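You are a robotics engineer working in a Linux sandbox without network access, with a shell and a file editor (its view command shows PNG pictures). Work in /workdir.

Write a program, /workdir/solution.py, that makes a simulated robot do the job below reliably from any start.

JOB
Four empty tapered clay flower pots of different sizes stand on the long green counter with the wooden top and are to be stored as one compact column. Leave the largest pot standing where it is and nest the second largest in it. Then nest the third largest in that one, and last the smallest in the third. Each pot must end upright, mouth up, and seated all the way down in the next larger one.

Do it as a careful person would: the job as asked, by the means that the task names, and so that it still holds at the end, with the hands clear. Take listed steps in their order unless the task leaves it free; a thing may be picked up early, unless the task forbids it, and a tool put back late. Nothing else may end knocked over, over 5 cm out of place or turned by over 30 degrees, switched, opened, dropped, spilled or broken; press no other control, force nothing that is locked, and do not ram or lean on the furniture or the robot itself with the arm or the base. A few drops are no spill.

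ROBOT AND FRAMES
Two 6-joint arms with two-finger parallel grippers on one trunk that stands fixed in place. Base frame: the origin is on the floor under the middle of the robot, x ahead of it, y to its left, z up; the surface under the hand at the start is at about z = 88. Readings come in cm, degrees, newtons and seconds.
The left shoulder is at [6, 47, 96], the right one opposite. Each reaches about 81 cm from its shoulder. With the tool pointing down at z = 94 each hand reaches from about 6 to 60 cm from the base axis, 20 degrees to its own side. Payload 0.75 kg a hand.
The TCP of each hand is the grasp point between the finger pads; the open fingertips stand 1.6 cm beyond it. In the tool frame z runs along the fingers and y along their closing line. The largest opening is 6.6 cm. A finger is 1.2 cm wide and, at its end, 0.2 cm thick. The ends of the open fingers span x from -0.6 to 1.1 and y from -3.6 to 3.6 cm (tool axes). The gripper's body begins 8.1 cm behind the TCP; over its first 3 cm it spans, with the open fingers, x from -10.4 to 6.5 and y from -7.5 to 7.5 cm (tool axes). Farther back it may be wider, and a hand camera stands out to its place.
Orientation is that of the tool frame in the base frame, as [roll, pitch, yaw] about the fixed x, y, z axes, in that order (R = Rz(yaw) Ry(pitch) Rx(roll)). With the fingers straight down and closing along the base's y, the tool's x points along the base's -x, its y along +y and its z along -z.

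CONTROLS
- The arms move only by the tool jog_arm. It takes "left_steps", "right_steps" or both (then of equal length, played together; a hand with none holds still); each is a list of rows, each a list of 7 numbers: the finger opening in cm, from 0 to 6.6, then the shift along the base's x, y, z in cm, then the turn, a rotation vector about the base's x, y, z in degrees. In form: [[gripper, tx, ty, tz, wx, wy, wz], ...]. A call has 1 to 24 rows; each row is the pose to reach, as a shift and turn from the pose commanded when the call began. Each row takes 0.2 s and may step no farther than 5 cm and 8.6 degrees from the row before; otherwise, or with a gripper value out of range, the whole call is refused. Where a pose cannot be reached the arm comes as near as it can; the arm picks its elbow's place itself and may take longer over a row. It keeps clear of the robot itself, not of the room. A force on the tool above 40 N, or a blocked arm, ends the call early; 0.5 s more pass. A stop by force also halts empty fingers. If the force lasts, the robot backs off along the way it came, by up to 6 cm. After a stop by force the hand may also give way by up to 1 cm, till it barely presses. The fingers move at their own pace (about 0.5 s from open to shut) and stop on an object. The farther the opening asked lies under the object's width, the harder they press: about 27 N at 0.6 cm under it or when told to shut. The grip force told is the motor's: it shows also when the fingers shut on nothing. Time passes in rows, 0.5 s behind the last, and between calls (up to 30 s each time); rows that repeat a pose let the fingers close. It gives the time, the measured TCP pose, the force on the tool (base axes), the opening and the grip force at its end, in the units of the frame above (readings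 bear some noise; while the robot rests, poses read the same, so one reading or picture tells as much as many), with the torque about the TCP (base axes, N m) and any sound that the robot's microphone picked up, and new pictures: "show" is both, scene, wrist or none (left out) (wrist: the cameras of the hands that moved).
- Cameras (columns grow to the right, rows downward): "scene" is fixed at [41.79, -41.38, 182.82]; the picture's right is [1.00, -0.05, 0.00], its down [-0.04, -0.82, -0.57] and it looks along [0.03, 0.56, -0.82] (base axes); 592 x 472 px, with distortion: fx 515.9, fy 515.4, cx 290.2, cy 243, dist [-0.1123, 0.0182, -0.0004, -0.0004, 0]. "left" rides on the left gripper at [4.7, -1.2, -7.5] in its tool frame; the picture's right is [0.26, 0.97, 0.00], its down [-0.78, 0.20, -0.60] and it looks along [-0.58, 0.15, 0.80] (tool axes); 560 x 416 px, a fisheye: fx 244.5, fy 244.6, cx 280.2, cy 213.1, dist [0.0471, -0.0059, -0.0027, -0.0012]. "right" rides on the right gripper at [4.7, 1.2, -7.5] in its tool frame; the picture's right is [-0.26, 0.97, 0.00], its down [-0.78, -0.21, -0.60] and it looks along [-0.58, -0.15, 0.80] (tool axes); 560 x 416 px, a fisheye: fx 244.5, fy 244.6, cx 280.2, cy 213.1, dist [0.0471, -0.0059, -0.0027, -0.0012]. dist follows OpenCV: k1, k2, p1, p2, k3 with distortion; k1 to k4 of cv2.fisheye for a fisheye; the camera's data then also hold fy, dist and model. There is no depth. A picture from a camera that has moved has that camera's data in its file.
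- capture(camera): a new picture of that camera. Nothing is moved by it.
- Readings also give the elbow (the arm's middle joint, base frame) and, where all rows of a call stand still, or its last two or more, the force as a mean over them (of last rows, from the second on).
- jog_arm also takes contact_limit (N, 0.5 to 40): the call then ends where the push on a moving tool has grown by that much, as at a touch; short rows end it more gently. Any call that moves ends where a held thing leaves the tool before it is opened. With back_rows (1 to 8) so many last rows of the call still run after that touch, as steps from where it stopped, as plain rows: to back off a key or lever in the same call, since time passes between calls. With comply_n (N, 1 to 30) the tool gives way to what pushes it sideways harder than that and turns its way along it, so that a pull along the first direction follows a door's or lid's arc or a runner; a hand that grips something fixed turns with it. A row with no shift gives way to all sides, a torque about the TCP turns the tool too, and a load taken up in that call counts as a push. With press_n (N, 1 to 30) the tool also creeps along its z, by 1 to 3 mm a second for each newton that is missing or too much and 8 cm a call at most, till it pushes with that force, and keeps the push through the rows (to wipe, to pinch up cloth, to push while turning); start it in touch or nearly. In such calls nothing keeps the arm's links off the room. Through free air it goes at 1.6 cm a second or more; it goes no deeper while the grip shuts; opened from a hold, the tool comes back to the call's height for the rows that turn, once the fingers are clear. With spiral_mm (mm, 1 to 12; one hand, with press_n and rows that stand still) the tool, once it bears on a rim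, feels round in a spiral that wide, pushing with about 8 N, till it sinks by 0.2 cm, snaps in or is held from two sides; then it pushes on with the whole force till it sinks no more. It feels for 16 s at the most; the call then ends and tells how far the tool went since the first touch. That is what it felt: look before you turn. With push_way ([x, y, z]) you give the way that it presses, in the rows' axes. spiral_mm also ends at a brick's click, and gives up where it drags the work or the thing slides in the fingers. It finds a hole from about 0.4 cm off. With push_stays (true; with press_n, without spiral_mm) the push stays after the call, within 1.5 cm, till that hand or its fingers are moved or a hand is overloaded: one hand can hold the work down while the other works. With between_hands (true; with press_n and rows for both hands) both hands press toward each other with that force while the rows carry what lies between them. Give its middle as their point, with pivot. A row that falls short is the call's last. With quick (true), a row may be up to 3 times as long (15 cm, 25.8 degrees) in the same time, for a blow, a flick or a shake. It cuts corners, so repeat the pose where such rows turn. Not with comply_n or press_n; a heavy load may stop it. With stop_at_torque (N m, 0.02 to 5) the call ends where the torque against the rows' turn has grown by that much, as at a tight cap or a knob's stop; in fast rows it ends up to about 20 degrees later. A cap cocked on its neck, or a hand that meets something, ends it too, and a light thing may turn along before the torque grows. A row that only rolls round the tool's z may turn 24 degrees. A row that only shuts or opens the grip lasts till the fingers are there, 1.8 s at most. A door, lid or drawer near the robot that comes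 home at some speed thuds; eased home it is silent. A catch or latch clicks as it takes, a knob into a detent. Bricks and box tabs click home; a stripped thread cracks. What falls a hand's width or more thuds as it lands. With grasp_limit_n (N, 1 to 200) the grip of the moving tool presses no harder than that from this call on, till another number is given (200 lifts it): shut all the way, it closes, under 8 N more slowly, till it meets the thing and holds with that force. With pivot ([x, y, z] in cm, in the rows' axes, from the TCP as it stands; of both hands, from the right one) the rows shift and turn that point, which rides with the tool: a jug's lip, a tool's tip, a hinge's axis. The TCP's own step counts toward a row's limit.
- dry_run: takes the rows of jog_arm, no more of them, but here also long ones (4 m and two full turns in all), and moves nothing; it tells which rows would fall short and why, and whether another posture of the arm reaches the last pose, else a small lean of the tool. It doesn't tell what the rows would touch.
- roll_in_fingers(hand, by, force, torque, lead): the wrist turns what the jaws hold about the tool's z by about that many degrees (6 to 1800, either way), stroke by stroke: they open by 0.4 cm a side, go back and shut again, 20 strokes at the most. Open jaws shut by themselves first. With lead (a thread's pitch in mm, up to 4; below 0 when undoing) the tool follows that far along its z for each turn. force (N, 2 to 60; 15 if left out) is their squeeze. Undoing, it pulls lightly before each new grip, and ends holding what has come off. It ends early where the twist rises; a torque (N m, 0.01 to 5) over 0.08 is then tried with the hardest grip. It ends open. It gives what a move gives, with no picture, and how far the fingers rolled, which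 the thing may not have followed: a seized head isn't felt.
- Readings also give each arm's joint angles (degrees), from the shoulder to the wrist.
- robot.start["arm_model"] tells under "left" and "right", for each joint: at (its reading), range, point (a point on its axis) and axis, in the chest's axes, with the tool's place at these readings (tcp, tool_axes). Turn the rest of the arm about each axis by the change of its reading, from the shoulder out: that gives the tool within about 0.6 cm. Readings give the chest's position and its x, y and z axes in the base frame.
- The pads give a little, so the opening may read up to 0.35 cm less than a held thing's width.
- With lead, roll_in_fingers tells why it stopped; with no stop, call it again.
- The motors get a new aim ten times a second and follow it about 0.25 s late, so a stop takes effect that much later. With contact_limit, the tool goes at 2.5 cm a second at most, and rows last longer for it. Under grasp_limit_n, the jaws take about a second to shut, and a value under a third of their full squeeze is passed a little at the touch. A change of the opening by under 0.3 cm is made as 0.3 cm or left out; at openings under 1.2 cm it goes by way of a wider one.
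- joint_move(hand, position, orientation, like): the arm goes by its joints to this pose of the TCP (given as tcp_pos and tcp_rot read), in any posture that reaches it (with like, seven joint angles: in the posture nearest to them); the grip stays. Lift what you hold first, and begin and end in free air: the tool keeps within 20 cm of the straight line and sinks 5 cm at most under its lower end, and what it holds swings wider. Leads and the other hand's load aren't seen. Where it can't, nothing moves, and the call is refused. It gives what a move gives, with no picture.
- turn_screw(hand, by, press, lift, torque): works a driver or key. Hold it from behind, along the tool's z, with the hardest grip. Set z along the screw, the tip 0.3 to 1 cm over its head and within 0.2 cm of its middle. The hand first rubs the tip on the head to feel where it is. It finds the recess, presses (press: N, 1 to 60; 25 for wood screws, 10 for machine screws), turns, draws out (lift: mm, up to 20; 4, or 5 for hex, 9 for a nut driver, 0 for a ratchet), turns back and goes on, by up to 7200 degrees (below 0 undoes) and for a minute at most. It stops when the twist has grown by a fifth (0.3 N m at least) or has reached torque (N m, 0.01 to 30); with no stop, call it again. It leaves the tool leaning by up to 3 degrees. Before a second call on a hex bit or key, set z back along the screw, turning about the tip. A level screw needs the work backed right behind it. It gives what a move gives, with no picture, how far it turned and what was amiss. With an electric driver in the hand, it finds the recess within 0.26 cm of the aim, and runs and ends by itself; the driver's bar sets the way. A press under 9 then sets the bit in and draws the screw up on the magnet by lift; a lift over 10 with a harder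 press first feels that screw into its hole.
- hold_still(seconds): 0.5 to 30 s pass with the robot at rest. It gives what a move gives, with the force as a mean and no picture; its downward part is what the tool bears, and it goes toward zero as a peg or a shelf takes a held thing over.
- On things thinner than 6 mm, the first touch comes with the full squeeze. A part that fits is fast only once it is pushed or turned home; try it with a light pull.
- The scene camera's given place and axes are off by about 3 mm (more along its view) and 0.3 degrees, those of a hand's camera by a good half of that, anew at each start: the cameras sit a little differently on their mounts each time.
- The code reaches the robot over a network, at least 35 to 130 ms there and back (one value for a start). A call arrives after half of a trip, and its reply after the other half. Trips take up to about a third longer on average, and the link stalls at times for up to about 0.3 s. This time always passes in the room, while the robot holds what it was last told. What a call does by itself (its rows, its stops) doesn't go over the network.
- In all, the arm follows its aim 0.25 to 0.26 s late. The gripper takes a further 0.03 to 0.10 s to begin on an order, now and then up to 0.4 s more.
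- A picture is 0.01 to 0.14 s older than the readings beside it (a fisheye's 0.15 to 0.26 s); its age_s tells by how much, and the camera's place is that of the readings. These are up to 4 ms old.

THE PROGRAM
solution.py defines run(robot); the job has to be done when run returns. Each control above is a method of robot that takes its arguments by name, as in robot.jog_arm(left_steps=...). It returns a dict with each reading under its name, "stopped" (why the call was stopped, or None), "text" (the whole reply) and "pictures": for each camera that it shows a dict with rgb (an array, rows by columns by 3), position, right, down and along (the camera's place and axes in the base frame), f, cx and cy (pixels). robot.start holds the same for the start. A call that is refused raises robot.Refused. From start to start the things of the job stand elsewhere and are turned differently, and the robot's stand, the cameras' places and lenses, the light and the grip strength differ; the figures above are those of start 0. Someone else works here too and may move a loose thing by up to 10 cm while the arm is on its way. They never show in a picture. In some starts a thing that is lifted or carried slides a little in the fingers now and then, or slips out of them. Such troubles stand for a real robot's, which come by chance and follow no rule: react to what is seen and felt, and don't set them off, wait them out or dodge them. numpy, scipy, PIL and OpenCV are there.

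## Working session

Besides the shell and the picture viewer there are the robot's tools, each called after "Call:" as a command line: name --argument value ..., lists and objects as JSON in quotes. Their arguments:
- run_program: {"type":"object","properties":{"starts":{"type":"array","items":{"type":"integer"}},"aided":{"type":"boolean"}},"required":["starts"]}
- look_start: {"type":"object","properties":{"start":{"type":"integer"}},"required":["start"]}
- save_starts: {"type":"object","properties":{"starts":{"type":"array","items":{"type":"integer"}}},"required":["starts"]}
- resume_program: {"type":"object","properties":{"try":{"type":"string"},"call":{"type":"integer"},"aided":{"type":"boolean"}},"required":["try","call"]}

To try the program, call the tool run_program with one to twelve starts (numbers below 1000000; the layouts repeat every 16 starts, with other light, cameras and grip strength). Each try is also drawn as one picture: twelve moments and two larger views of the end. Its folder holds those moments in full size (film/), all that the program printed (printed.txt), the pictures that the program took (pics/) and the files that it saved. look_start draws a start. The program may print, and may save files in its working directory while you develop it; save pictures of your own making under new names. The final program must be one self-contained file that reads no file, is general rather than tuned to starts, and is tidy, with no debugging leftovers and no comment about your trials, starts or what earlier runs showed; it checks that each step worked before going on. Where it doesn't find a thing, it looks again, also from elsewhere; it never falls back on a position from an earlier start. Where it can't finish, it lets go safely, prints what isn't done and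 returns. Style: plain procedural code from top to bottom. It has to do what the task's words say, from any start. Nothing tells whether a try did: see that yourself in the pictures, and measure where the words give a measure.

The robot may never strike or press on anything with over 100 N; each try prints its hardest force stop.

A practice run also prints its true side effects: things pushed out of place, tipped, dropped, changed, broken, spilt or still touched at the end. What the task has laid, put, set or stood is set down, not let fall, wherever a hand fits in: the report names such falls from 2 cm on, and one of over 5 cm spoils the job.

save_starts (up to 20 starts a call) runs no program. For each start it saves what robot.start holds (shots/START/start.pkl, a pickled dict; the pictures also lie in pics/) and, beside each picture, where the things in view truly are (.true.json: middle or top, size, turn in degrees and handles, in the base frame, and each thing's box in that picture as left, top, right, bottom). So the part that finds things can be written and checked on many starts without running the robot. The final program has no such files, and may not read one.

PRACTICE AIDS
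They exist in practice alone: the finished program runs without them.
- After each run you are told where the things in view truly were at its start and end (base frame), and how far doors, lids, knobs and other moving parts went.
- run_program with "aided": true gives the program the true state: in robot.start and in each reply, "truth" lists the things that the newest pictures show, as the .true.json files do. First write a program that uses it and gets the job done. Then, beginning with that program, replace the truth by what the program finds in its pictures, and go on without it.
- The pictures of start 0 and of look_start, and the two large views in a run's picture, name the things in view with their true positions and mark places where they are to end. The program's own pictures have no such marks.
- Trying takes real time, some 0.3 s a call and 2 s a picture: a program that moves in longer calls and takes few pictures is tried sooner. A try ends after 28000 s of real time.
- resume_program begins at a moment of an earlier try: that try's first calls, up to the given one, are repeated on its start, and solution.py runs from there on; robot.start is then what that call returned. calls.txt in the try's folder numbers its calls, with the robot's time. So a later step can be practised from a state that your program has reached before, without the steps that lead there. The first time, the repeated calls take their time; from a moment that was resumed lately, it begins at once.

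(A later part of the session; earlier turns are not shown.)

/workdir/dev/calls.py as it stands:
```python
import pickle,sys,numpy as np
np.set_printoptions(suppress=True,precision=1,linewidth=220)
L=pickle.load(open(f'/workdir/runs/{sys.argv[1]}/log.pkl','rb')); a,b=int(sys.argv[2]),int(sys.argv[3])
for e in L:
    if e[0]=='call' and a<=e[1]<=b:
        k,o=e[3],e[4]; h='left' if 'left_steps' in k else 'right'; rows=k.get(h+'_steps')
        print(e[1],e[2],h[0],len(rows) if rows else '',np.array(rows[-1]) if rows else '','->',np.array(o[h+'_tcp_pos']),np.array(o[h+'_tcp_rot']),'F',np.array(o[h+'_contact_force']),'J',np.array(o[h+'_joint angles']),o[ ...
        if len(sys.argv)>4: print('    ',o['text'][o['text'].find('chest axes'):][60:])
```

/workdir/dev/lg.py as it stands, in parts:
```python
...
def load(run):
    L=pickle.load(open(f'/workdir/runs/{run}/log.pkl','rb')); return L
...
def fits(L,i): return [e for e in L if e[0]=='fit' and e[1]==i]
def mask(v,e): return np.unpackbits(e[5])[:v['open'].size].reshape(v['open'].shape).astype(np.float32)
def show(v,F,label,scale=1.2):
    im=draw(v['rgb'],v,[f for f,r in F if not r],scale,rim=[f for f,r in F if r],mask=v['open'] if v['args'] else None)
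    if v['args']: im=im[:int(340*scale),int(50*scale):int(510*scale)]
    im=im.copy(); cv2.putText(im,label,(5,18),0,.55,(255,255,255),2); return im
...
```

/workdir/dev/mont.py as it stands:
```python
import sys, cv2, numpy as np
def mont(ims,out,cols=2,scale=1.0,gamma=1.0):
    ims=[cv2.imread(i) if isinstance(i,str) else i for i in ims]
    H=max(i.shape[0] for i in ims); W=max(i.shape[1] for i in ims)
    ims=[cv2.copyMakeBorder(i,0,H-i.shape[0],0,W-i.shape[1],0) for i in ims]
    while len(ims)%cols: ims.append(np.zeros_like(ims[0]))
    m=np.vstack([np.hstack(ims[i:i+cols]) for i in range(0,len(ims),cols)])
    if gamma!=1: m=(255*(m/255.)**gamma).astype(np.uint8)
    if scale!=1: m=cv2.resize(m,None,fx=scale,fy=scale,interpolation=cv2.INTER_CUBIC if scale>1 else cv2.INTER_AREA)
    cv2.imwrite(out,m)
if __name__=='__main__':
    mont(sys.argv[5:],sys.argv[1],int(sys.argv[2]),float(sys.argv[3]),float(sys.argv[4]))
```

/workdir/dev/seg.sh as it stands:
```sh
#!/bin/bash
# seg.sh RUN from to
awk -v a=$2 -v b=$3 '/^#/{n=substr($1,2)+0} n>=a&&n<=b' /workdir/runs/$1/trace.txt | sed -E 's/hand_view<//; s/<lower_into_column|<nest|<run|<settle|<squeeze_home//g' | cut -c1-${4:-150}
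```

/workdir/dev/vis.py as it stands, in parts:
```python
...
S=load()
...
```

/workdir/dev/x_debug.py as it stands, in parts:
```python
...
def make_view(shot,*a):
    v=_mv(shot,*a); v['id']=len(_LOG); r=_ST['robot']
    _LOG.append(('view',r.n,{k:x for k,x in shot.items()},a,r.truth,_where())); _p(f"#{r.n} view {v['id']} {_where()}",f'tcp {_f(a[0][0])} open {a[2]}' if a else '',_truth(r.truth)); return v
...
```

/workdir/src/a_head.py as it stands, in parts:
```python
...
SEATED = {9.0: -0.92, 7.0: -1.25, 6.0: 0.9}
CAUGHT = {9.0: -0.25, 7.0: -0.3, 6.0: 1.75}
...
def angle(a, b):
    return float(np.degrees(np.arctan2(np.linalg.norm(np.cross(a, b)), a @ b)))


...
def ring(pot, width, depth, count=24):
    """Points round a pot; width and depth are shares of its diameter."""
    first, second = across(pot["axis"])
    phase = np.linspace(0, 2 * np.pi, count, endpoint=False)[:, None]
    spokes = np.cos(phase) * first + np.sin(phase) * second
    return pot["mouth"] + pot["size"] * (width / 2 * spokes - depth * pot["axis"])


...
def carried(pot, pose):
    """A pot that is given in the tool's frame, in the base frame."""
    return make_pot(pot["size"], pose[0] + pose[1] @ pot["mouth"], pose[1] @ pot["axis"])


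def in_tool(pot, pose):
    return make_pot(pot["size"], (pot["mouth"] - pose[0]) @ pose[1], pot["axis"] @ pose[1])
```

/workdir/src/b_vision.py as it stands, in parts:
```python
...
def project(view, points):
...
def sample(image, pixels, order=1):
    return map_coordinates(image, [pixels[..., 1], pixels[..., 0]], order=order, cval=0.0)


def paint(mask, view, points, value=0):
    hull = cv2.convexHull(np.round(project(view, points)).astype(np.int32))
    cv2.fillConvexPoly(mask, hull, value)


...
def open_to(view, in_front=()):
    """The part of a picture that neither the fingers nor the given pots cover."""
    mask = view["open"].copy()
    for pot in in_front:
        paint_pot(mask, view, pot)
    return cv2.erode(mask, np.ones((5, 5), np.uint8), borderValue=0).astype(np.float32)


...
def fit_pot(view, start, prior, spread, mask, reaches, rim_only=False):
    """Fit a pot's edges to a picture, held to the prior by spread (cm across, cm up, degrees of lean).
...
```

View /workdir/runs/018_start2/film.png

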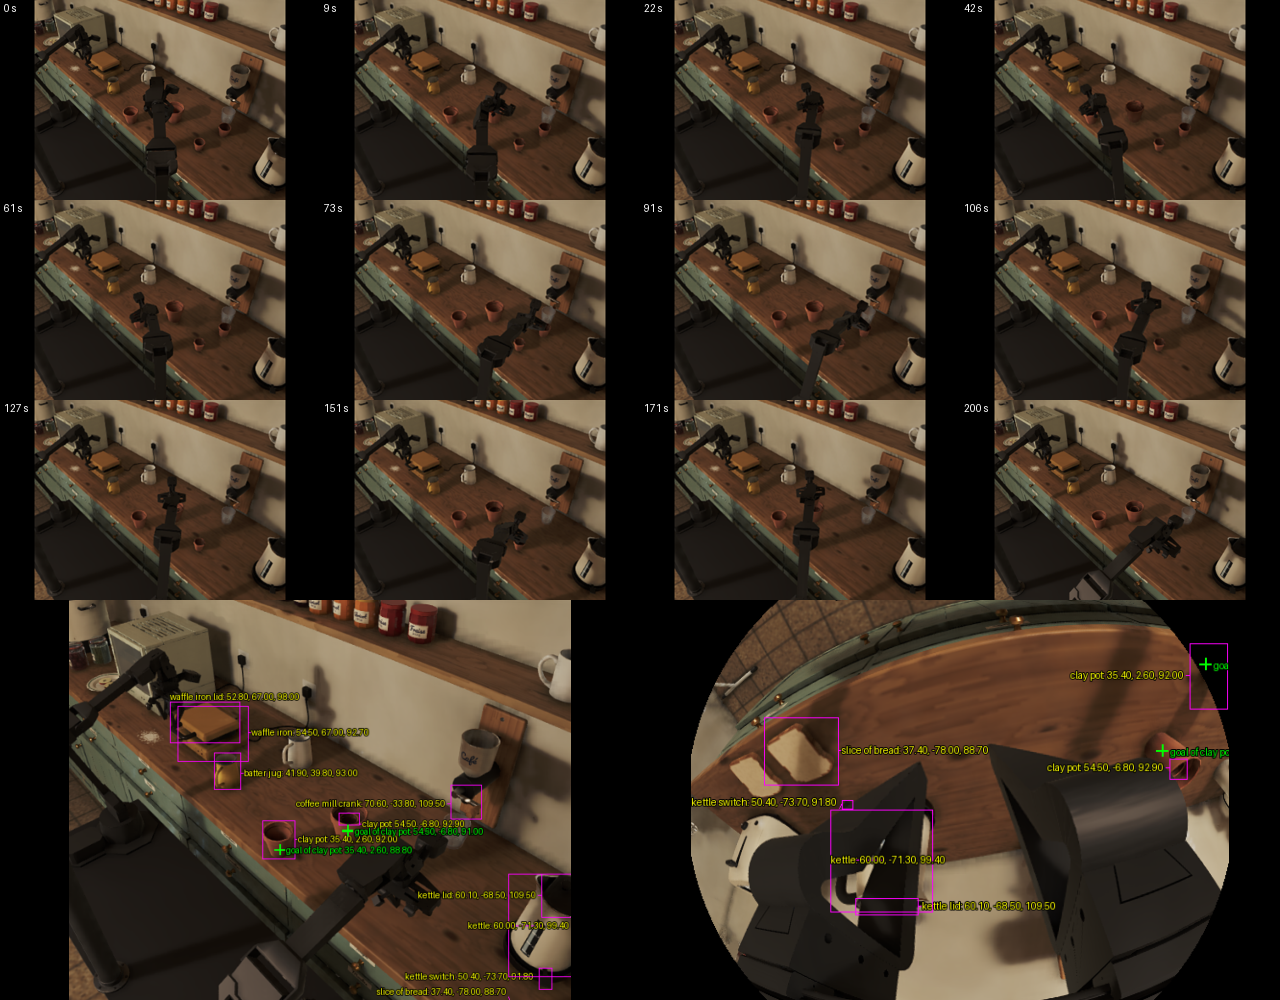

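```bash
cd /workdir; cat dev/vis.py | head -40; cat > dev/cols.py <<'E'
import pickle,glob,sys,numpy as np,cv2
import lg
from vis import S
def collect(pats):
    out=[]
    for f in sorted(sum([glob.glob(f'/workdir/runs/{a}*/log.pkl') for a in pats],[])):
        L=pickle.load(open(f,'rb')); r=f.split('/')[-2]
        for i,e in enumerate(L):
            if e[0]=='view' and 'look_into_column' in e[5] and e[4]:
                F=lg.fits(L,i); P={round(t['size'][0]):t for t in e[4] if t['name']=='clay pot' and 'centre' in t}
                if 11 not in P or len(F)<2 or F[0][7]['match']<.5: continue
                rel={D:np.array(t['centre'])-P[11]['centre']+[0,0,.45*D-4.95] for D,t in P.items()}
                out.append(dict(run=r,i=i,shot=e[2],args=e[3],prior=F[0][2],column=F[0][7],size=F[1][7]['size'],rel={D:v for D,v in rel.items() if np.hypot(*v[:2])<1.5},tilt={D:t['tilt'] for D,t in P.items()}))
    return out
def view(c):
    shot=dict(c['shot']); shot['rgb']=cv2.imdecode(shot['rgb'],1); v=S.make_view(shot,*c['args']); v['rgb']=shot['rgb']; return v
if __name__=='__main__':
    C=collect(sys.argv[1:]); pickle.dump(C,open('/workdir/tmp/cols.pkl','wb')); print(len(C))
E
cd dev; python cols.py 009 01; cat > t_cv.py <<'E'
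import pickle,sys,cv2,numpy as np,cols
from vis import S
from mont import mont
C=pickle.load(open('/workdir/tmp/cols.pkl','rb')); o=[]
for k in map(int,sys.argv[1:]):
    c=C[k]; v=cols.view(c); px=S.project(v,c['column']['mouth']); x,y=np.round(px).astype(int)
    im=cv2.copyMakeBorder(v['rgb'],150,150,150,150,0)[y+150-95:y+150+95,x+150-105:x+150+105]
    im=cv2.resize((255*(im/255.)**.7).astype(np.uint8),None,fx=2,fy=2,interpolation=cv2.INTER_CUBIC)
    cv2.putText(im,f"{k} {c['run']} {c['size']:.0f} {c['rel'].get(round(c['size']),[0,0,9])[2]:.1f}",(5,18),0,.55,(255,255,255),2); o.append(im)
mont(o,'/workdir/tmp/a.png',3)
E
python - <<'E'
import pickle
C=pickle.load(open('/workdir/tmp/cols.pkl','rb'))
print(' '.join(f"{k}:{c['run'][1:3]}s{c['run'][9:]}/{c['size']:.0f}" for k,c in enumerate(C)))
E
```

```text
import cv2, numpy as np
def load():
    import glob, types
    S=types.ModuleType('S'); exec(compile(''.join(open(f).read() for f in sorted(glob.glob('/workdir/src/[a-y]_*.py'))),'main','exec'),S.__dict__); return S
S=load()
def draw(rgb,view,pots,scale=2,gamma=.65,mask=None,rim=()):
    im=(255*(rgb[:,:,::-1]/255.)**gamma).astype(np.uint8)
    im=cv2.resize(im,None,fx=scale,fy=scale,interpolation=cv2.INTER_CUBIC)
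    if mask is not None:
        cs,_=cv2.findContours(cv2.resize((mask>0).astype(np.uint8),None,fx=scale,fy=scale,interpolation=cv2.INTER_NEAREST),cv2.RETR_LIST,cv2.CHAIN_APPROX_NONE); cv2.drawContours(im,cs,-1,(255,255,0),1)
    for k,p in enumerate(list(pots)+list(rim)):
        if p is None: continue
        X,n,rt=S.pot_edges(view,p,k>=len(pots))
        for q,t in zip((S.project(view,X)+.5)*scale-.5,rt): cv2.circle(im,tuple(np.round(q).astype(int)),1,(0,255,0) if t==0 else (0,255,255),-1)
    return im
77
0:11s13/9 1:11s13/9 2:11s13/7 3:11s13/6 4:11s13/6 5:11s3/9 6:11s3/7 7:11s3/7 8:11s3/6 9:11s3/6 10:11s3/6 11:11s6/9 12:11s6/9 13:11s6/9 14:11s6/9 15:11s6/9 16:11s6/9 17:14s13/9 18:14s13/7 19:14s13/6 20:14s13/6 21:14s13/6 22:14s3/9 23:14s3/7 24:14s3/7 25:14s3/7 26:14s3/7 27:14s3/6 28:14s3/6 29:14s6/9 30:14s6/9 31:14s6/9 32:14s6/9 33:14s6/7 34:14s6/7 35:14s6/7 36:14s8/9 37:14s8/9 38:14s8/9 39:14s8/9 40:14s8/7 41:16s0/9 42:16s0/7 43:16s0/6 44:16s1/9 45:16s1/7 46:16s1/6 47:16s13/9 48:16s13/7 49:16s13/6 50:16s3/9 51:16s3/7 52:16s3/6 53:16s6/9 54:16s6/7 55:16s6/6 56:16s8/9 57:16s8/7 58:16s8/6 59:18s0/9 60:18s0/7 61:18s0/6 62:18s2/9 63:18s2/7 64:18s2/6 65:18s4/9 66:18s4/7 67:18s4/6 68:18s5/9 69:18s5/7 70:18s5/6 71:18s7/9 72:18s7/7 73:18s7/6 74:18s8/9 75:18s8/7 76:18s8/6
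```

```bash
cd /workdir/dev; python t_cv.py 62 68 36 71 72 73 57 58 43
```

```text
(no output)
```

View /workdir/tmp/a.png

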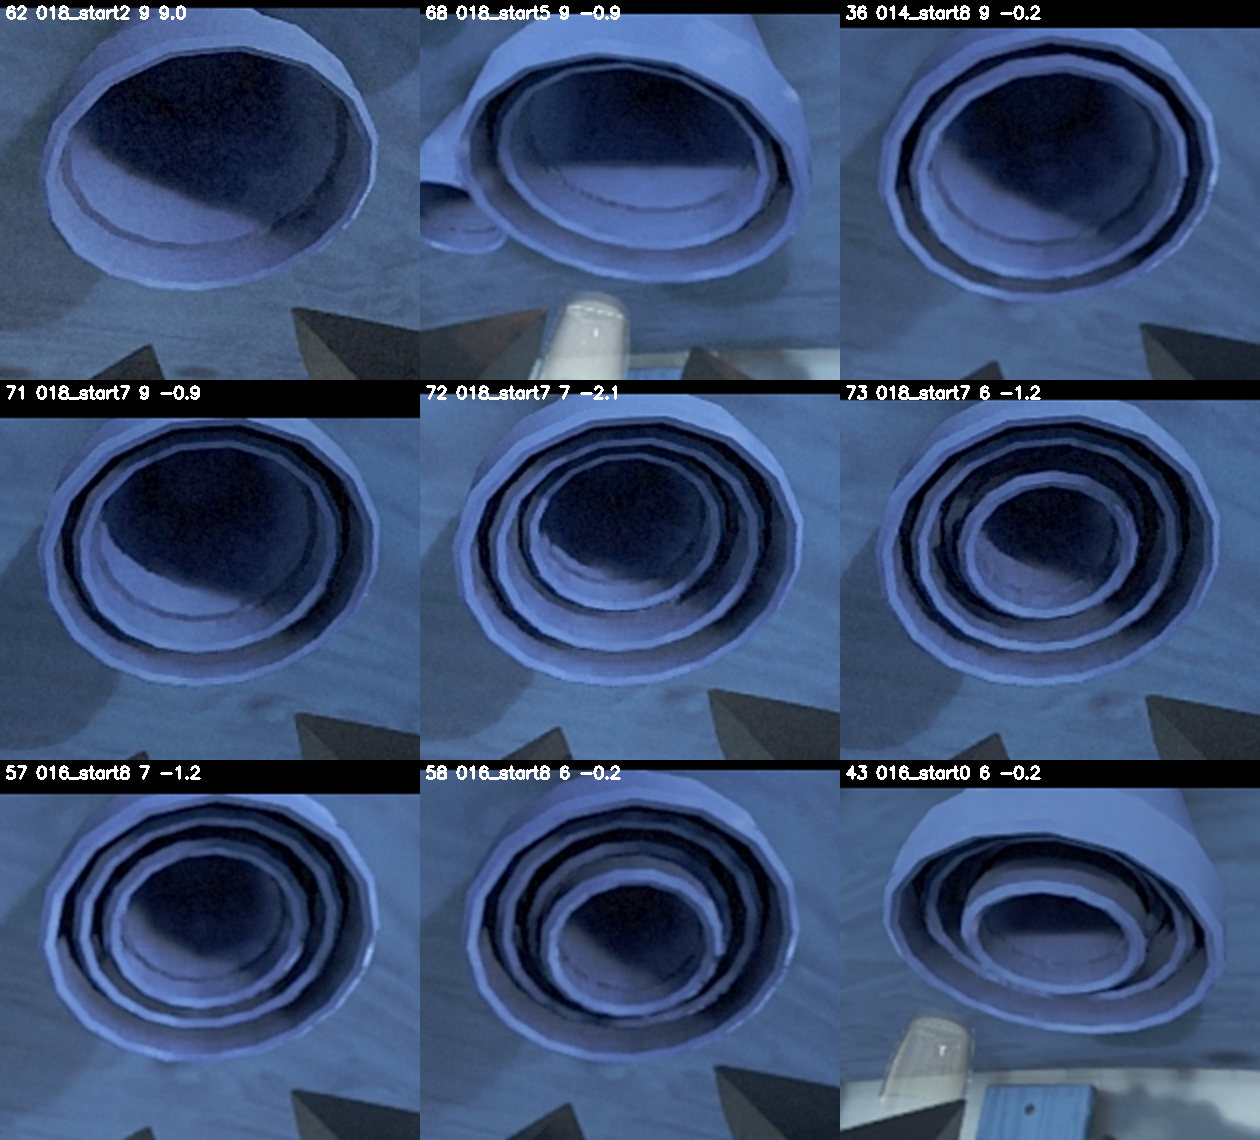

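```bash
cd /workdir/dev; cat > t_scan.py <<'E'
import pickle,sys,cv2,numpy as np,cols
from vis import S
C=pickle.load(open('/workdir/tmp/cols.pkl','rb'))
def band(view,mask,column,size,heights,above,W=.46,o=.46):
    out=[]
    for h in heights:
        vis=mask
        for other,hh in above.items():
            if hh>h:
                m=np.zeros(mask.shape,np.uint8); S.paint(m,view,S.ring(dict(column,size=other),1-2*W/other,-hh/other),1); vis=vis*m
        px=[S.project(view,S.ring(dict(column,size=size),(size-W+2*d)/size,-h/size,72)) for d in(-o,0,o)]
        i,b,u=(S.sample(view['light'],p) for p in px); ok=S.sample(vis,px[1],0)
        s=(np.tanh((b-i)/.3)+np.tanh((b-u)/.3))/2
        out.append((s*ok).sum()/max(ok.sum(),30))
    return np.array(out)
E={9:[],7:[],6:[]}
for k,c in enumerate(C):
    D=c['size']; v=cols.view(c); mask=S.open_to(v); col=c['column']
    above={float(d):r[2] for d,r in c['rel'].items() if d>D}
    H=np.arange(-3.2,1.5,.05); s=band(v,mask,col,D,H,above); h=H[np.argmax(s)]
    s11=band(v,mask,col,11.,H,{}); 
    t=c['rel'].get(round(D),[9,9,9]); el=S.angle(v['eye']-col['mouth'],col['axis'])
    if abs(t[2])<4: E[round(D)].append(h-t[2])
    if abs(h-t[2])>.15 or s.max()<.5: print(k,c['run'],D,f"true {t[2]:.1f} off {np.hypot(t[0],t[1]):.1f} tilt {c['tilt'].get(round(D))} got {h:.2f} s {s.max():.2f} h11 {H[np.argmax(s11)]:.2f} view {el:.0f}")
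    nxt={9:7.,7:6.}.get(D)
    if nxt:
        above[D]=t[2]; s=band(v,mask,col,nxt,H,above)
        if s.max()>.3: print('   false',k,nxt,f'{s.max():.2f} at {H[np.argmax(s)]:.1f}')
for D in E: print(D,np.round([np.median(E[D]),np.std(E[D])],2))
E
python t_scan.py
```

```text
   false 0 7.0 0.30 at -1.4
1 011_start13 9.0 true -0.9 off 0.0 tilt 0 got -1.10 s 0.89 h11 -0.00 view 31
   false 2 6.0 0.32 at -1.5
3 011_start13 6.0 true -1.2 off 0.0 tilt 0 got -1.85 s 0.35 h11 0.40 view 34
4 011_start13 6.0 true -1.2 off 0.0 tilt 0 got -1.75 s 0.33 h11 0.15 view 31
7 011_start3 7.0 true -2.1 off 0.0 tilt 0 got -2.40 s 0.69 h11 0.05 view 41
   false 7 6.0 0.31 at -1.6
8 011_start3 6.0 true 1.2 off 0.2 tilt 24 got 1.30 s 0.14 h11 0.25 view 50
9 011_start3 6.0 true 1.2 off 0.2 tilt 24 got 1.30 s 0.18 h11 0.30 view 49
10 011_start3 6.0 true 1.2 off 0.2 tilt 24 got 1.20 s 0.11 h11 0.20 view 52
11 011_start6 9.0 true -0.2 off 0.1 tilt 0 got -0.05 s 0.67 h11 -0.55 view 52
   false 12 7.0 0.34 at -1.4
13 011_start6 9.0 true -0.2 off 0.1 tilt 0 got -0.40 s 0.35 h11 -0.50 view 55
15 011_start6 9.0 true -0.2 off 0.1 tilt 0 got -0.40 s 0.34 h11 -0.50 view 55
17 014_start13 9.0 true -0.9 off 0.0 tilt 0 got -1.15 s 0.91 h11 -0.00 view 26
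18 014_start13 7.0 true -2.1 off 0.0 tilt 0 got -2.45 s 0.92 h11 -0.00 view 26
19 014_start13 6.0 true -0.5 off 0.0 tilt 1 got -0.70 s 0.96 h11 -0.00 view 25
20 014_start13 6.0 true -0.4 off 0.0 tilt 1 got -0.70 s 0.97 h11 0.05 view 23
21 014_start13 6.0 true -0.4 off 0.0 tilt 1 got -0.80 s 0.73 h11 -3.00 view 23
22 014_start3 9.0 true -0.9 off 0.0 tilt 0 got -0.65 s 0.71 h11 0.25 view 47
   false 23 6.0 0.38 at -2.9
   false 24 6.0 0.35 at -2.7
   false 25 6.0 0.39 at -2.7
   false 26 6.0 0.44 at -2.7
28 014_start3 6.0 true 0.6 off 0.2 tilt 4 got 0.50 s 0.45 h11 -1.60 view 46
29 014_start6 9.0 true -0.2 off 0.1 tilt 0 got -0.05 s 0.44 h11 -0.55 view 50
30 014_start6 9.0 true -0.2 off 0.2 tilt 1 got -0.00 s 0.73 h11 -0.55 view 51
31 014_start6 9.0 true -0.2 off 0.1 tilt 1 got -0.00 s 0.76 h11 0.30 view 51
32 014_start6 9.0 true -0.2 off 0.1 tilt 1 got -0.00 s 0.72 h11 -0.50 view 51
   false 33 6.0 0.37 at -1.9
34 014_start6 7.0 true -1.5 off 0.0 tilt 3 got -1.10 s 0.10 h11 0.35 view 83
35 014_start6 7.0 true -2.1 off 0.0 tilt 0 got -2.20 s 0.47 h11 0.30 view 55
   false 35 6.0 0.41 at -1.7
   false 40 6.0 0.43 at -3.1
41 016_start0 9.0 true -0.9 off 0.0 tilt 0 got -0.75 s 0.46 h11 0.20 view 57
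   false 41 7.0 0.34 at -2.1
42 016_start0 7.0 true -2.1 off 0.0 tilt 0 got -2.35 s 0.66 h11 -0.05 view 54
45 016_start1 7.0 true -2.1 off 0.1 tilt 0 got -2.40 s 0.67 h11 -0.05 view 41
   false 45 6.0 0.33 at -1.6
46 016_start1 6.0 true -1.2 off 0.0 tilt 0 got -1.55 s 0.93 h11 -0.00 view 40
47 016_start13 9.0 true -0.9 off 0.0 tilt 0 got -1.15 s 0.90 h11 -0.10 view 25
48 016_start13 7.0 true -2.1 off 0.0 tilt 0 got -2.50 s 0.94 h11 -0.00 view 25
49 016_start13 6.0 true -1.2 off 0.0 tilt 0 got -1.45 s 0.95 h11 -0.00 view 25
   false 50 7.0 0.36 at -2.3
51 016_start3 7.0 true -2.1 off 0.0 tilt 1 got -2.30 s 0.69 h11 -0.00 view 40
   false 51 6.0 0.32 at -1.6
52 016_start3 6.0 true -1.2 off 0.0 tilt 1 got -1.05 s 0.96 h11 0.30 view 42
53 016_start6 9.0 true -0.9 off 0.0 tilt 1 got -1.05 s 0.50 h11 -0.00 view 50
54 016_start6 7.0 true -2.1 off 0.0 tilt 1 got -2.40 s 0.65 h11 -0.00 view 50
55 016_start6 6.0 true -1.2 off 0.0 tilt 1 got -1.55 s 0.86 h11 -0.75 view 52
56 016_start8 9.0 true -0.9 off 0.0 tilt 0 got -1.05 s 0.83 h11 -0.00 view 35
   false 57 6.0 0.57 at -2.8
59 018_start0 9.0 true -0.9 off 0.0 tilt 1 got -0.80 s 0.49 h11 0.20 view 56
   false 59 7.0 0.33 at -2.1
60 018_start0 7.0 true -2.1 off 0.0 tilt 0 got -2.30 s 0.68 h11 -0.05 view 54
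62 018_start2 9.0 true 9.0 off 12.7 tilt 0 got -1.75 s 0.27 h11 -0.10 view 43
   false 63 6.0 0.36 at -2.5
64 018_start2 6.0 true -2.2 off 0.1 tilt 0 got -2.45 s 0.90 h11 -0.05 view 45
65 018_start4 9.0 true -0.9 off 0.1 tilt 0 got -0.70 s 0.60 h11 0.20 view 49
   false 65 7.0 0.36 at -2.1
66 018_start4 7.0 true -2.1 off 0.0 tilt 0 got -1.95 s 0.70 h11 0.25 view 52
   false 66 6.0 0.48 at -1.6
68 018_start5 9.0 true -0.9 off 0.0 tilt 0 got -0.85 s 0.30 h11 -0.00 view 49
   false 69 6.0 0.37 at -1.6
70 018_start5 6.0 true -1.2 off 0.0 tilt 0 got -1.30 s 0.96 h11 -0.05 view 50
71 018_start7 9.0 true -0.9 off 0.0 tilt 0 got -0.70 s 0.82 h11 0.30 view 38
72 018_start7 7.0 true -2.1 off 0.0 tilt 0 got -1.85 s 0.63 h11 0.35 view 39
   false 72 6.0 0.40 at -1.2
74 018_start8 9.0 true -0.9 off 0.0 tilt 0 got -1.05 s 0.83 h11 0.05 view 35
75 018_start8 7.0 true -2.1 off 0.0 tilt 0 got -2.45 s 0.62 h11 -0.05 view 35
   false 75 6.0 0.31 at -1.6
76 018_start8 6.0 true -1.2 off 0.0 tilt 1 got -1.30 s 0.94 h11 0.10 view 36
9 [-0.    0.16]
7 [-0.1   0.19]
6 [-0.15  0.22]
```

```bash
cd /workdir/dev; cat > t_scan2.py <<'E'
import pickle,sys,cv2,numpy as np,cols
from vis import S
C=pickle.load(open('/workdir/tmp/cols.pkl','rb'))
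def band(view,mask,column,size,heights,above,W=.46,o=.4,shrink=.992):
    out=[]
    for h in heights:
        vis=mask
        for other,hh in above.items():
            if hh>h+.1:
                m=np.zeros(mask.shape,np.uint8); S.paint(m,view,S.ring(dict(column,size=other),1-2*W/other,-hh/other),1); vis=vis*m
        px=[S.project(view,S.ring(dict(column,size=size),(size*shrink-W+2*d)/size,-h/size,72)) for d in(-o,0,o)]
        i,b,u=(S.sample(view['light'],p) for p in px); ok=S.sample(vis,px[1],0)
        s=(np.tanh((b-i)/.3)+np.tanh((b-u)/.3))/2
        out.append((s*ok).sum()/max(ok.sum(),30))
    return np.array(out)
V=[cols.view(c) for c in C]
for name in ('plain','rim','rim2','again'):
  E={9:[],7:[],6:[]}; SC=[]; FA=[]; bad=[]
  for k,c in enumerate(C):
    if k in(8,9,10,34,28,3,4,21): continue
    D=c['size']; v=V[k]; mask=S.open_to(v); col=c['column']
    if name=='rim': col=S.fit_pot(v,col,col,(.5,.5,2),mask,(5,4,3,3),True)
    if name=='rim2': col=S.fit_pot(v,col,col,(.5,.5,.7),mask,(3,2,2,2),True)
    if name=='again': col=S.fit_pot(v,col,col,(1,1,4),mask,(3,2,2,2))
    above={float(d):r[2] for d,r in c['rel'].items() if d>D}
    t=c['rel'].get(round(D),[9,9,9]); outer=above[min(above)]
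    H=outer+np.arange(S.SEATED[D]-.5,S.CAUGHT[D]+.5,.05); s=band(v,mask,col,D,H,above); h=H[np.argmax(s)]
    if abs(t[2])<4: E[round(D)].append(h-t[2]); SC.append(s.max())
    else: FA.append(s.max())
    if abs(t[2])<4 and abs(h-t[2])>.3: bad.append((k,round(h-t[2],2)))
    nxt={9:7.,7:6.}.get(D)
    if nxt and abs(t[2])<4:
        above[D]=t[2]; FA.append(band(v,mask,col,nxt,t[2]+np.arange(S.SEATED[nxt]-.5,S.CAUGHT[nxt]+.5,.1),above).max())
  print(name,{D:np.round([np.median(E[D]),np.std(E[D])],2).tolist() for D in E},'low',np.round(sorted(SC)[:5],2),'false',np.round(sorted(FA)[-5:],2),[(k,float(e)) for k,e in bad])
E
python t_scan2.py
```

```text
plain {9: [0.03, 0.17], 7: [0.0, 0.52], 6: [-0.1, 0.16]} low [0.1  0.3  0.33 0.33 0.35] false [0.34 0.35 0.36 0.39 0.42] [(18, -0.35), (48, -0.35), (55, -0.3), (63, 2.35), (72, 0.3)]
rim {9: [-0.02, 0.06], 7: [-0.1, 0.52], 6: [-0.1, 0.11]} low [0.16 0.47 0.49 0.53 0.55] false [0.35 0.35 0.37 0.41 0.42] [(55, -0.3), (63, 2.4)]
rim2 {9: [-0.02, 0.06], 7: [-0.05, 0.52], 6: [-0.1, 0.1]} low [0.15 0.47 0.47 0.48 0.52] false [0.35 0.36 0.37 0.39 0.43] [(63, 2.4)]
again {9: [0.03, 0.17], 7: [-0.05, 0.52], 6: [-0.15, 0.16]} low [0.1  0.29 0.29 0.32 0.33] false [0.33 0.35 0.38 0.4  0.42] [(18, -0.4), (48, -0.35), (55, -0.3), (63, 2.35), (72, 0.3)]
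```

```bash
cd /workdir; dev/seg.sh 018_start2 33 44 190; python dev/calls.py 018_start2 38 42 t | cut -c1-420; dev/seg.sh 018_start4 40 47; dev/seg.sh 018_start5 36 40; dev/seg.sh 018_start5 143 146
```

```text
#33 close_in: True
#34 view 56 adjust<pinch tcp [30.6 8.5 96.2] open 3.02  11:[54.5 -6.9 92.9]t0y29 9:[34.2 8.9 92.0]t0y96 7:[65.6 -35.4 91.1]t0y-61 6:[47.5 -32.4 90.7]t0y107
     fit 9 sight<adjust<pinch at [34.96 8.38 95.70] d [-0.02 -0.04 0.19] ax [0.1 -0.1] m 0.84 n 79 0.1s
#37 view 62 adjust<pinch tcp [30.7 8.4 96.5] open 3.02  11:[54.5 -6.9 92.9]t0y29 9:[34.2 8.9 92.0]t0y96 7:[65.6 -35.4 91.1]t0y-61 6:[47.5 -32.4 90.7]t0y107
     fit 9 sight<adjust<pinch at [34.92 8.35 95.69] d [-0.04 -0.03 -0.01] ax [0.0 0.0] m 0.91 n 87 0.1s
#38 set_fingers: 0.0 f200 -> 0.43 lean [2.3 -1.0 -1.3] az 84
#38 pinch: True
#41 view 69 pick tcp [30.8 8.6 98.3] open 0.43  11:[54.5 -6.9 92.9]t0y29 9:[34.3 9.6 93.9]t1y106 7:[65.6 -35.4 91.1]t0y-61 6:[47.5 -32.4 90.7]t0y107
     fit 9 follow<pick at [35.10 9.10 97.45] d [0.14 0.68 0.00] ax [-0.9 0.0] m 0.91 n 61 0.1s
#41 pick: True
#42 STOP stopped in row 8 (right hand): the held thing left the tool; the commanded pose is now the measured one | stopped in row 8 (right hand): the held thing left the tool; the commanded 
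#42 reach: failed miss [-18.4 13.6 -9.3] travel
#42 travel: failed
#43 view 73 check tcp [32.3 -3.9 99.6] open 0.0  11:[54.5 -6.9 92.9]t0y29 9:[35.4 2.6 92.0]t0y97 7:[65.6 -35.4 91.1]t0y-61 6:[47.5 -32.4 90.7]t0y107
#43 follow: False
38 jog_arm r 3 [0. 0. 0. 0. 0. 0. 0.] -> [30.7  8.5 96.5] [176.7  31.9 -97.8] F [-0.8 -3.3  1.5] J [ 61.4  33.3   0.   65.1  17.4  53.9 -28.6] 0.43 
     0]]
39 jog_arm r 7 [ 0.   0.   0.   2.2 -0.   0.1 -0. ] -> [30.6  8.4 97.8] [176.1  31.  -98.2] F [ 0.8  3.4 -2.6] J [ 61.4  33.3   0.   62.4  16.7  57.4 -27.1] 0.43 
     0]]
40 jog_arm r 6 [ 0.   0.1  0.1  1.   0.8 -0.6  0.1] -> [30.8  8.6 98.3] [176.6  31.5 -97.8] F [-2.3 -4.8 -6.8] J [ 61.5  33.3   0.   61.5  16.5  57.7 -27.2] 0.43 
     0]]
42 jog_arm r 24 [  0.   19.  -26.4   7.9   3.9   0.  -34.4] -> [32.3 -3.9 99.6] [ 177.2   34.1 -107. ] F [ 0.  -0.9 -0.4] J [ 53.3  10.2   0.   95.9  19.7  43.9 -31.2] 0.0 stopped in row 8 (right hand): the held thing left the tool; the commanded pose is now the measured one
     0]]
stopped in row 8 (right hand): the held thing left the tool; the commanded pose is now the measured one
#41 view 71 check tcp [46.9 1.2 109.0] open 0.42  11:[50.8 2.1 92.9]t0y142 9:[51.1 1.9 104.5]t11y8 7:[66.2 -16.6 91.1]t0y-90 6:[40.4 -10.9 90.7]t0y79
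     fit 11 sight<check at [50.83 2.31 97.27] d [-0.06 0.15 -0.36] ax [1.1 1.0] m 0.90 n 47 0.1s
#43 view 75 check tcp [46.9 1.1 104.7] open 0.38  11:[50.8 2.1 92.9]t0y142 9:[50.7 2.1 99.4]t3y7 7:[66.2 -16.6 91.1]t0y-90 6:[40.4 -10.9 90.7]t0y79
#43 follow: False
     fit 11 sight<check at [50.67 2.52 97.49] d [-0.26 0.12 -0.03] ax [-1.4 -0.2] m 0.97 n 63 0.1s
#46 view 81 check tcp [47.1 0.7 100.8] open 0.38  11:[50.8 2.1 92.9]t0y142 9:[50.7 2.2 95.5]t2y7 7:[66.2 -16.6 91.1]t0y-90 6:[40.4 -10.9 90.7]t0y79
#46 follow: False
     fit 11 sight<check at [50.48 2.58 97.59] d [-0.08 0.08 0.10] ax [-0.1 -0.1] m 0.98 n 63 0.1s
#46 finger_room: 0.02
#47 touch: miss [0.0 -0.2 0.1] F [12 -12 4] lower_into_column
#37 view 63 check tcp [45.5 1.7 109.2] open 0.41  11:[54.3 0.0 92.9]t0y-96 9:[43.1 -2.9 105.0]t6y37 7:[57.0 -12.5 91.1]t0y159 6:[38.8 -5.9 90.7]t0y25
     fit 9 follow<check at [43.38 -1.69 108.54] d [-0.06 0.00 -0.04] ax [-4.4 1.1] m 0.74 n 31 0.2s
     fit 11 sight<check at [55.01 1.60 96.93] d [0.42 1.37 -1.51] ax [1.5 -1.1] m 0.83 n 54 0.1s
#39 view 68 check tcp [56.5 5.4 107.9] open 0.41  11:[54.3 0.0 92.9]t0y-96 9:[54.3 0.5 103.7]t11y36 7:[57.0 -12.5 91.1]t0y159 6:[38.8 -5.9 90.7]t0y25
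     fit 11 sight<check at [55.12 1.05 97.18] d [-0.05 -0.43 0.12] ax [-0.2 0.1] m 0.72 n 10 0.2s
#39 sight: False
#145 view 272 check tcp [56.9 3.1 98.8] open 0.49  11:[55.4 -0.2 92.9]t0y-94 9:[55.4 -0.2 92.9]t0y41 7:[55.4 -0.2 92.6]t0y176 6:[55.6 -0.1 95.6]t2y31
#145 follow: False
     fit 11 sight<check at [55.85 0.71 97.48] d [-0.16 -0.11 0.16] ax [-0.0 -0.0] m 0.91 n 47 0.1s
#145 finger_room: 1.22
#146 touch: miss [0.1 -0.0 0.3] F [-1 -1 1] lower_into_column
```

```bash
cd /workdir/dev; cat > t_held.py <<'E'
import sys,pickle,numpy as np,lg
from vis import S
from mont import mont
o=[]
for a in sys.argv[1:]:
    if '_' in a: L=lg.load(a); run=a; continue
    i=int(a); v=lg.view(L,i)
    j=max(k for k,e in enumerate(L[:i+3]) if e[0]=='fit' and 'follow' in e[8] and e[7]['match']>.6)
    held=S.in_tool(L[j][7],L[L[j][1]][3][0]); exp=S.carried(held,v['args'][0])
    o.append(lg.show(v,[(exp,False)],f'{run} {a}',.92))
mont(o,'/workdir/tmp/a.png',3)
E
python t_held.py 018_start4 71 75 81 018_start5 68 267 272; cd ..; dev/seg.sh 018_start5 136 146 | cut -c1-110
```

```text
#137 view 255 check tcp [46.0 0.8 106.9] open 0.51  11:[55.3 -0.2 92.9]t0y-94 9:[55.4 -0.2 92.9]t0y41 7:[55.4 
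     fit 6 follow<check at [45.02 -1.53 106.08] d [-0.05 0.02 0.11] ax [-6.3 1.7] m 0.92 n 42 0.1s
     fit 11 sight<check at [56.16 1.09 97.30] d [0.01 1.09 -0.71] ax [-0.2 -0.1] m 0.94 n 74 0.1s
#140 view 262 check tcp [56.1 3.7 105.5] open 0.51  11:[55.3 -0.2 92.9]t0y-94 9:[55.4 -0.2 92.9]t0y41 7:[55.4 
     fit 11 sight<check at [56.29 0.72 97.31] d [0.15 -0.35 0.04] ax [-0.1 1.0] m 1.00 n 41 0.1s
#142 view 266 check tcp [56.8 3.4 101.6] open 0.49  11:[55.3 -0.2 92.9]t0y-94 9:[55.4 -0.2 92.9]t0y41 7:[55.4 
     fit 11 sight<check at [56.01 0.81 97.40] d [-0.27 0.03 0.12] ax [0.1 0.3] m 0.92 n 54 0.1s
#145 view 272 check tcp [56.9 3.1 98.8] open 0.49  11:[55.4 -0.2 92.9]t0y-94 9:[55.4 -0.2 92.9]t0y41 7:[55.4 -
#145 follow: False
     fit 11 sight<check at [55.85 0.71 97.48] d [-0.16 -0.11 0.16] ax [-0.0 -0.0] m 0.91 n 47 0.1s
#145 finger_room: 1.22
#146 touch: miss [0.1 -0.0 0.3] F [-1 -1 1] lower_into_columnTraceback (most recent call last):
  File "/workdir/dev/t_held.py", line 7, in <module>
    i=int(a); v=lg.view(L,i)
                ~~~~~~~^^^^^
  File "/workdir/dev/lg.py", line 7, in view
    e=L[i]; shot=dict(e[2]); shot['rgb']=cv2.imdecode(shot['rgb'],1); v=S.make_view(shot,*e[3]); v['rgb']=shot['rgb']; v['truth']=e[4]; v['args']=e[3]; v['where']=e[5]; return v
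                                                      ~~~~^^^^^^^
KeyError: 'rgb'
```

```bash
cd /workdir/dev; python t_held.py 018_start4 71 75 81 018_start5 68 266 272
```

```text
(no output)
```

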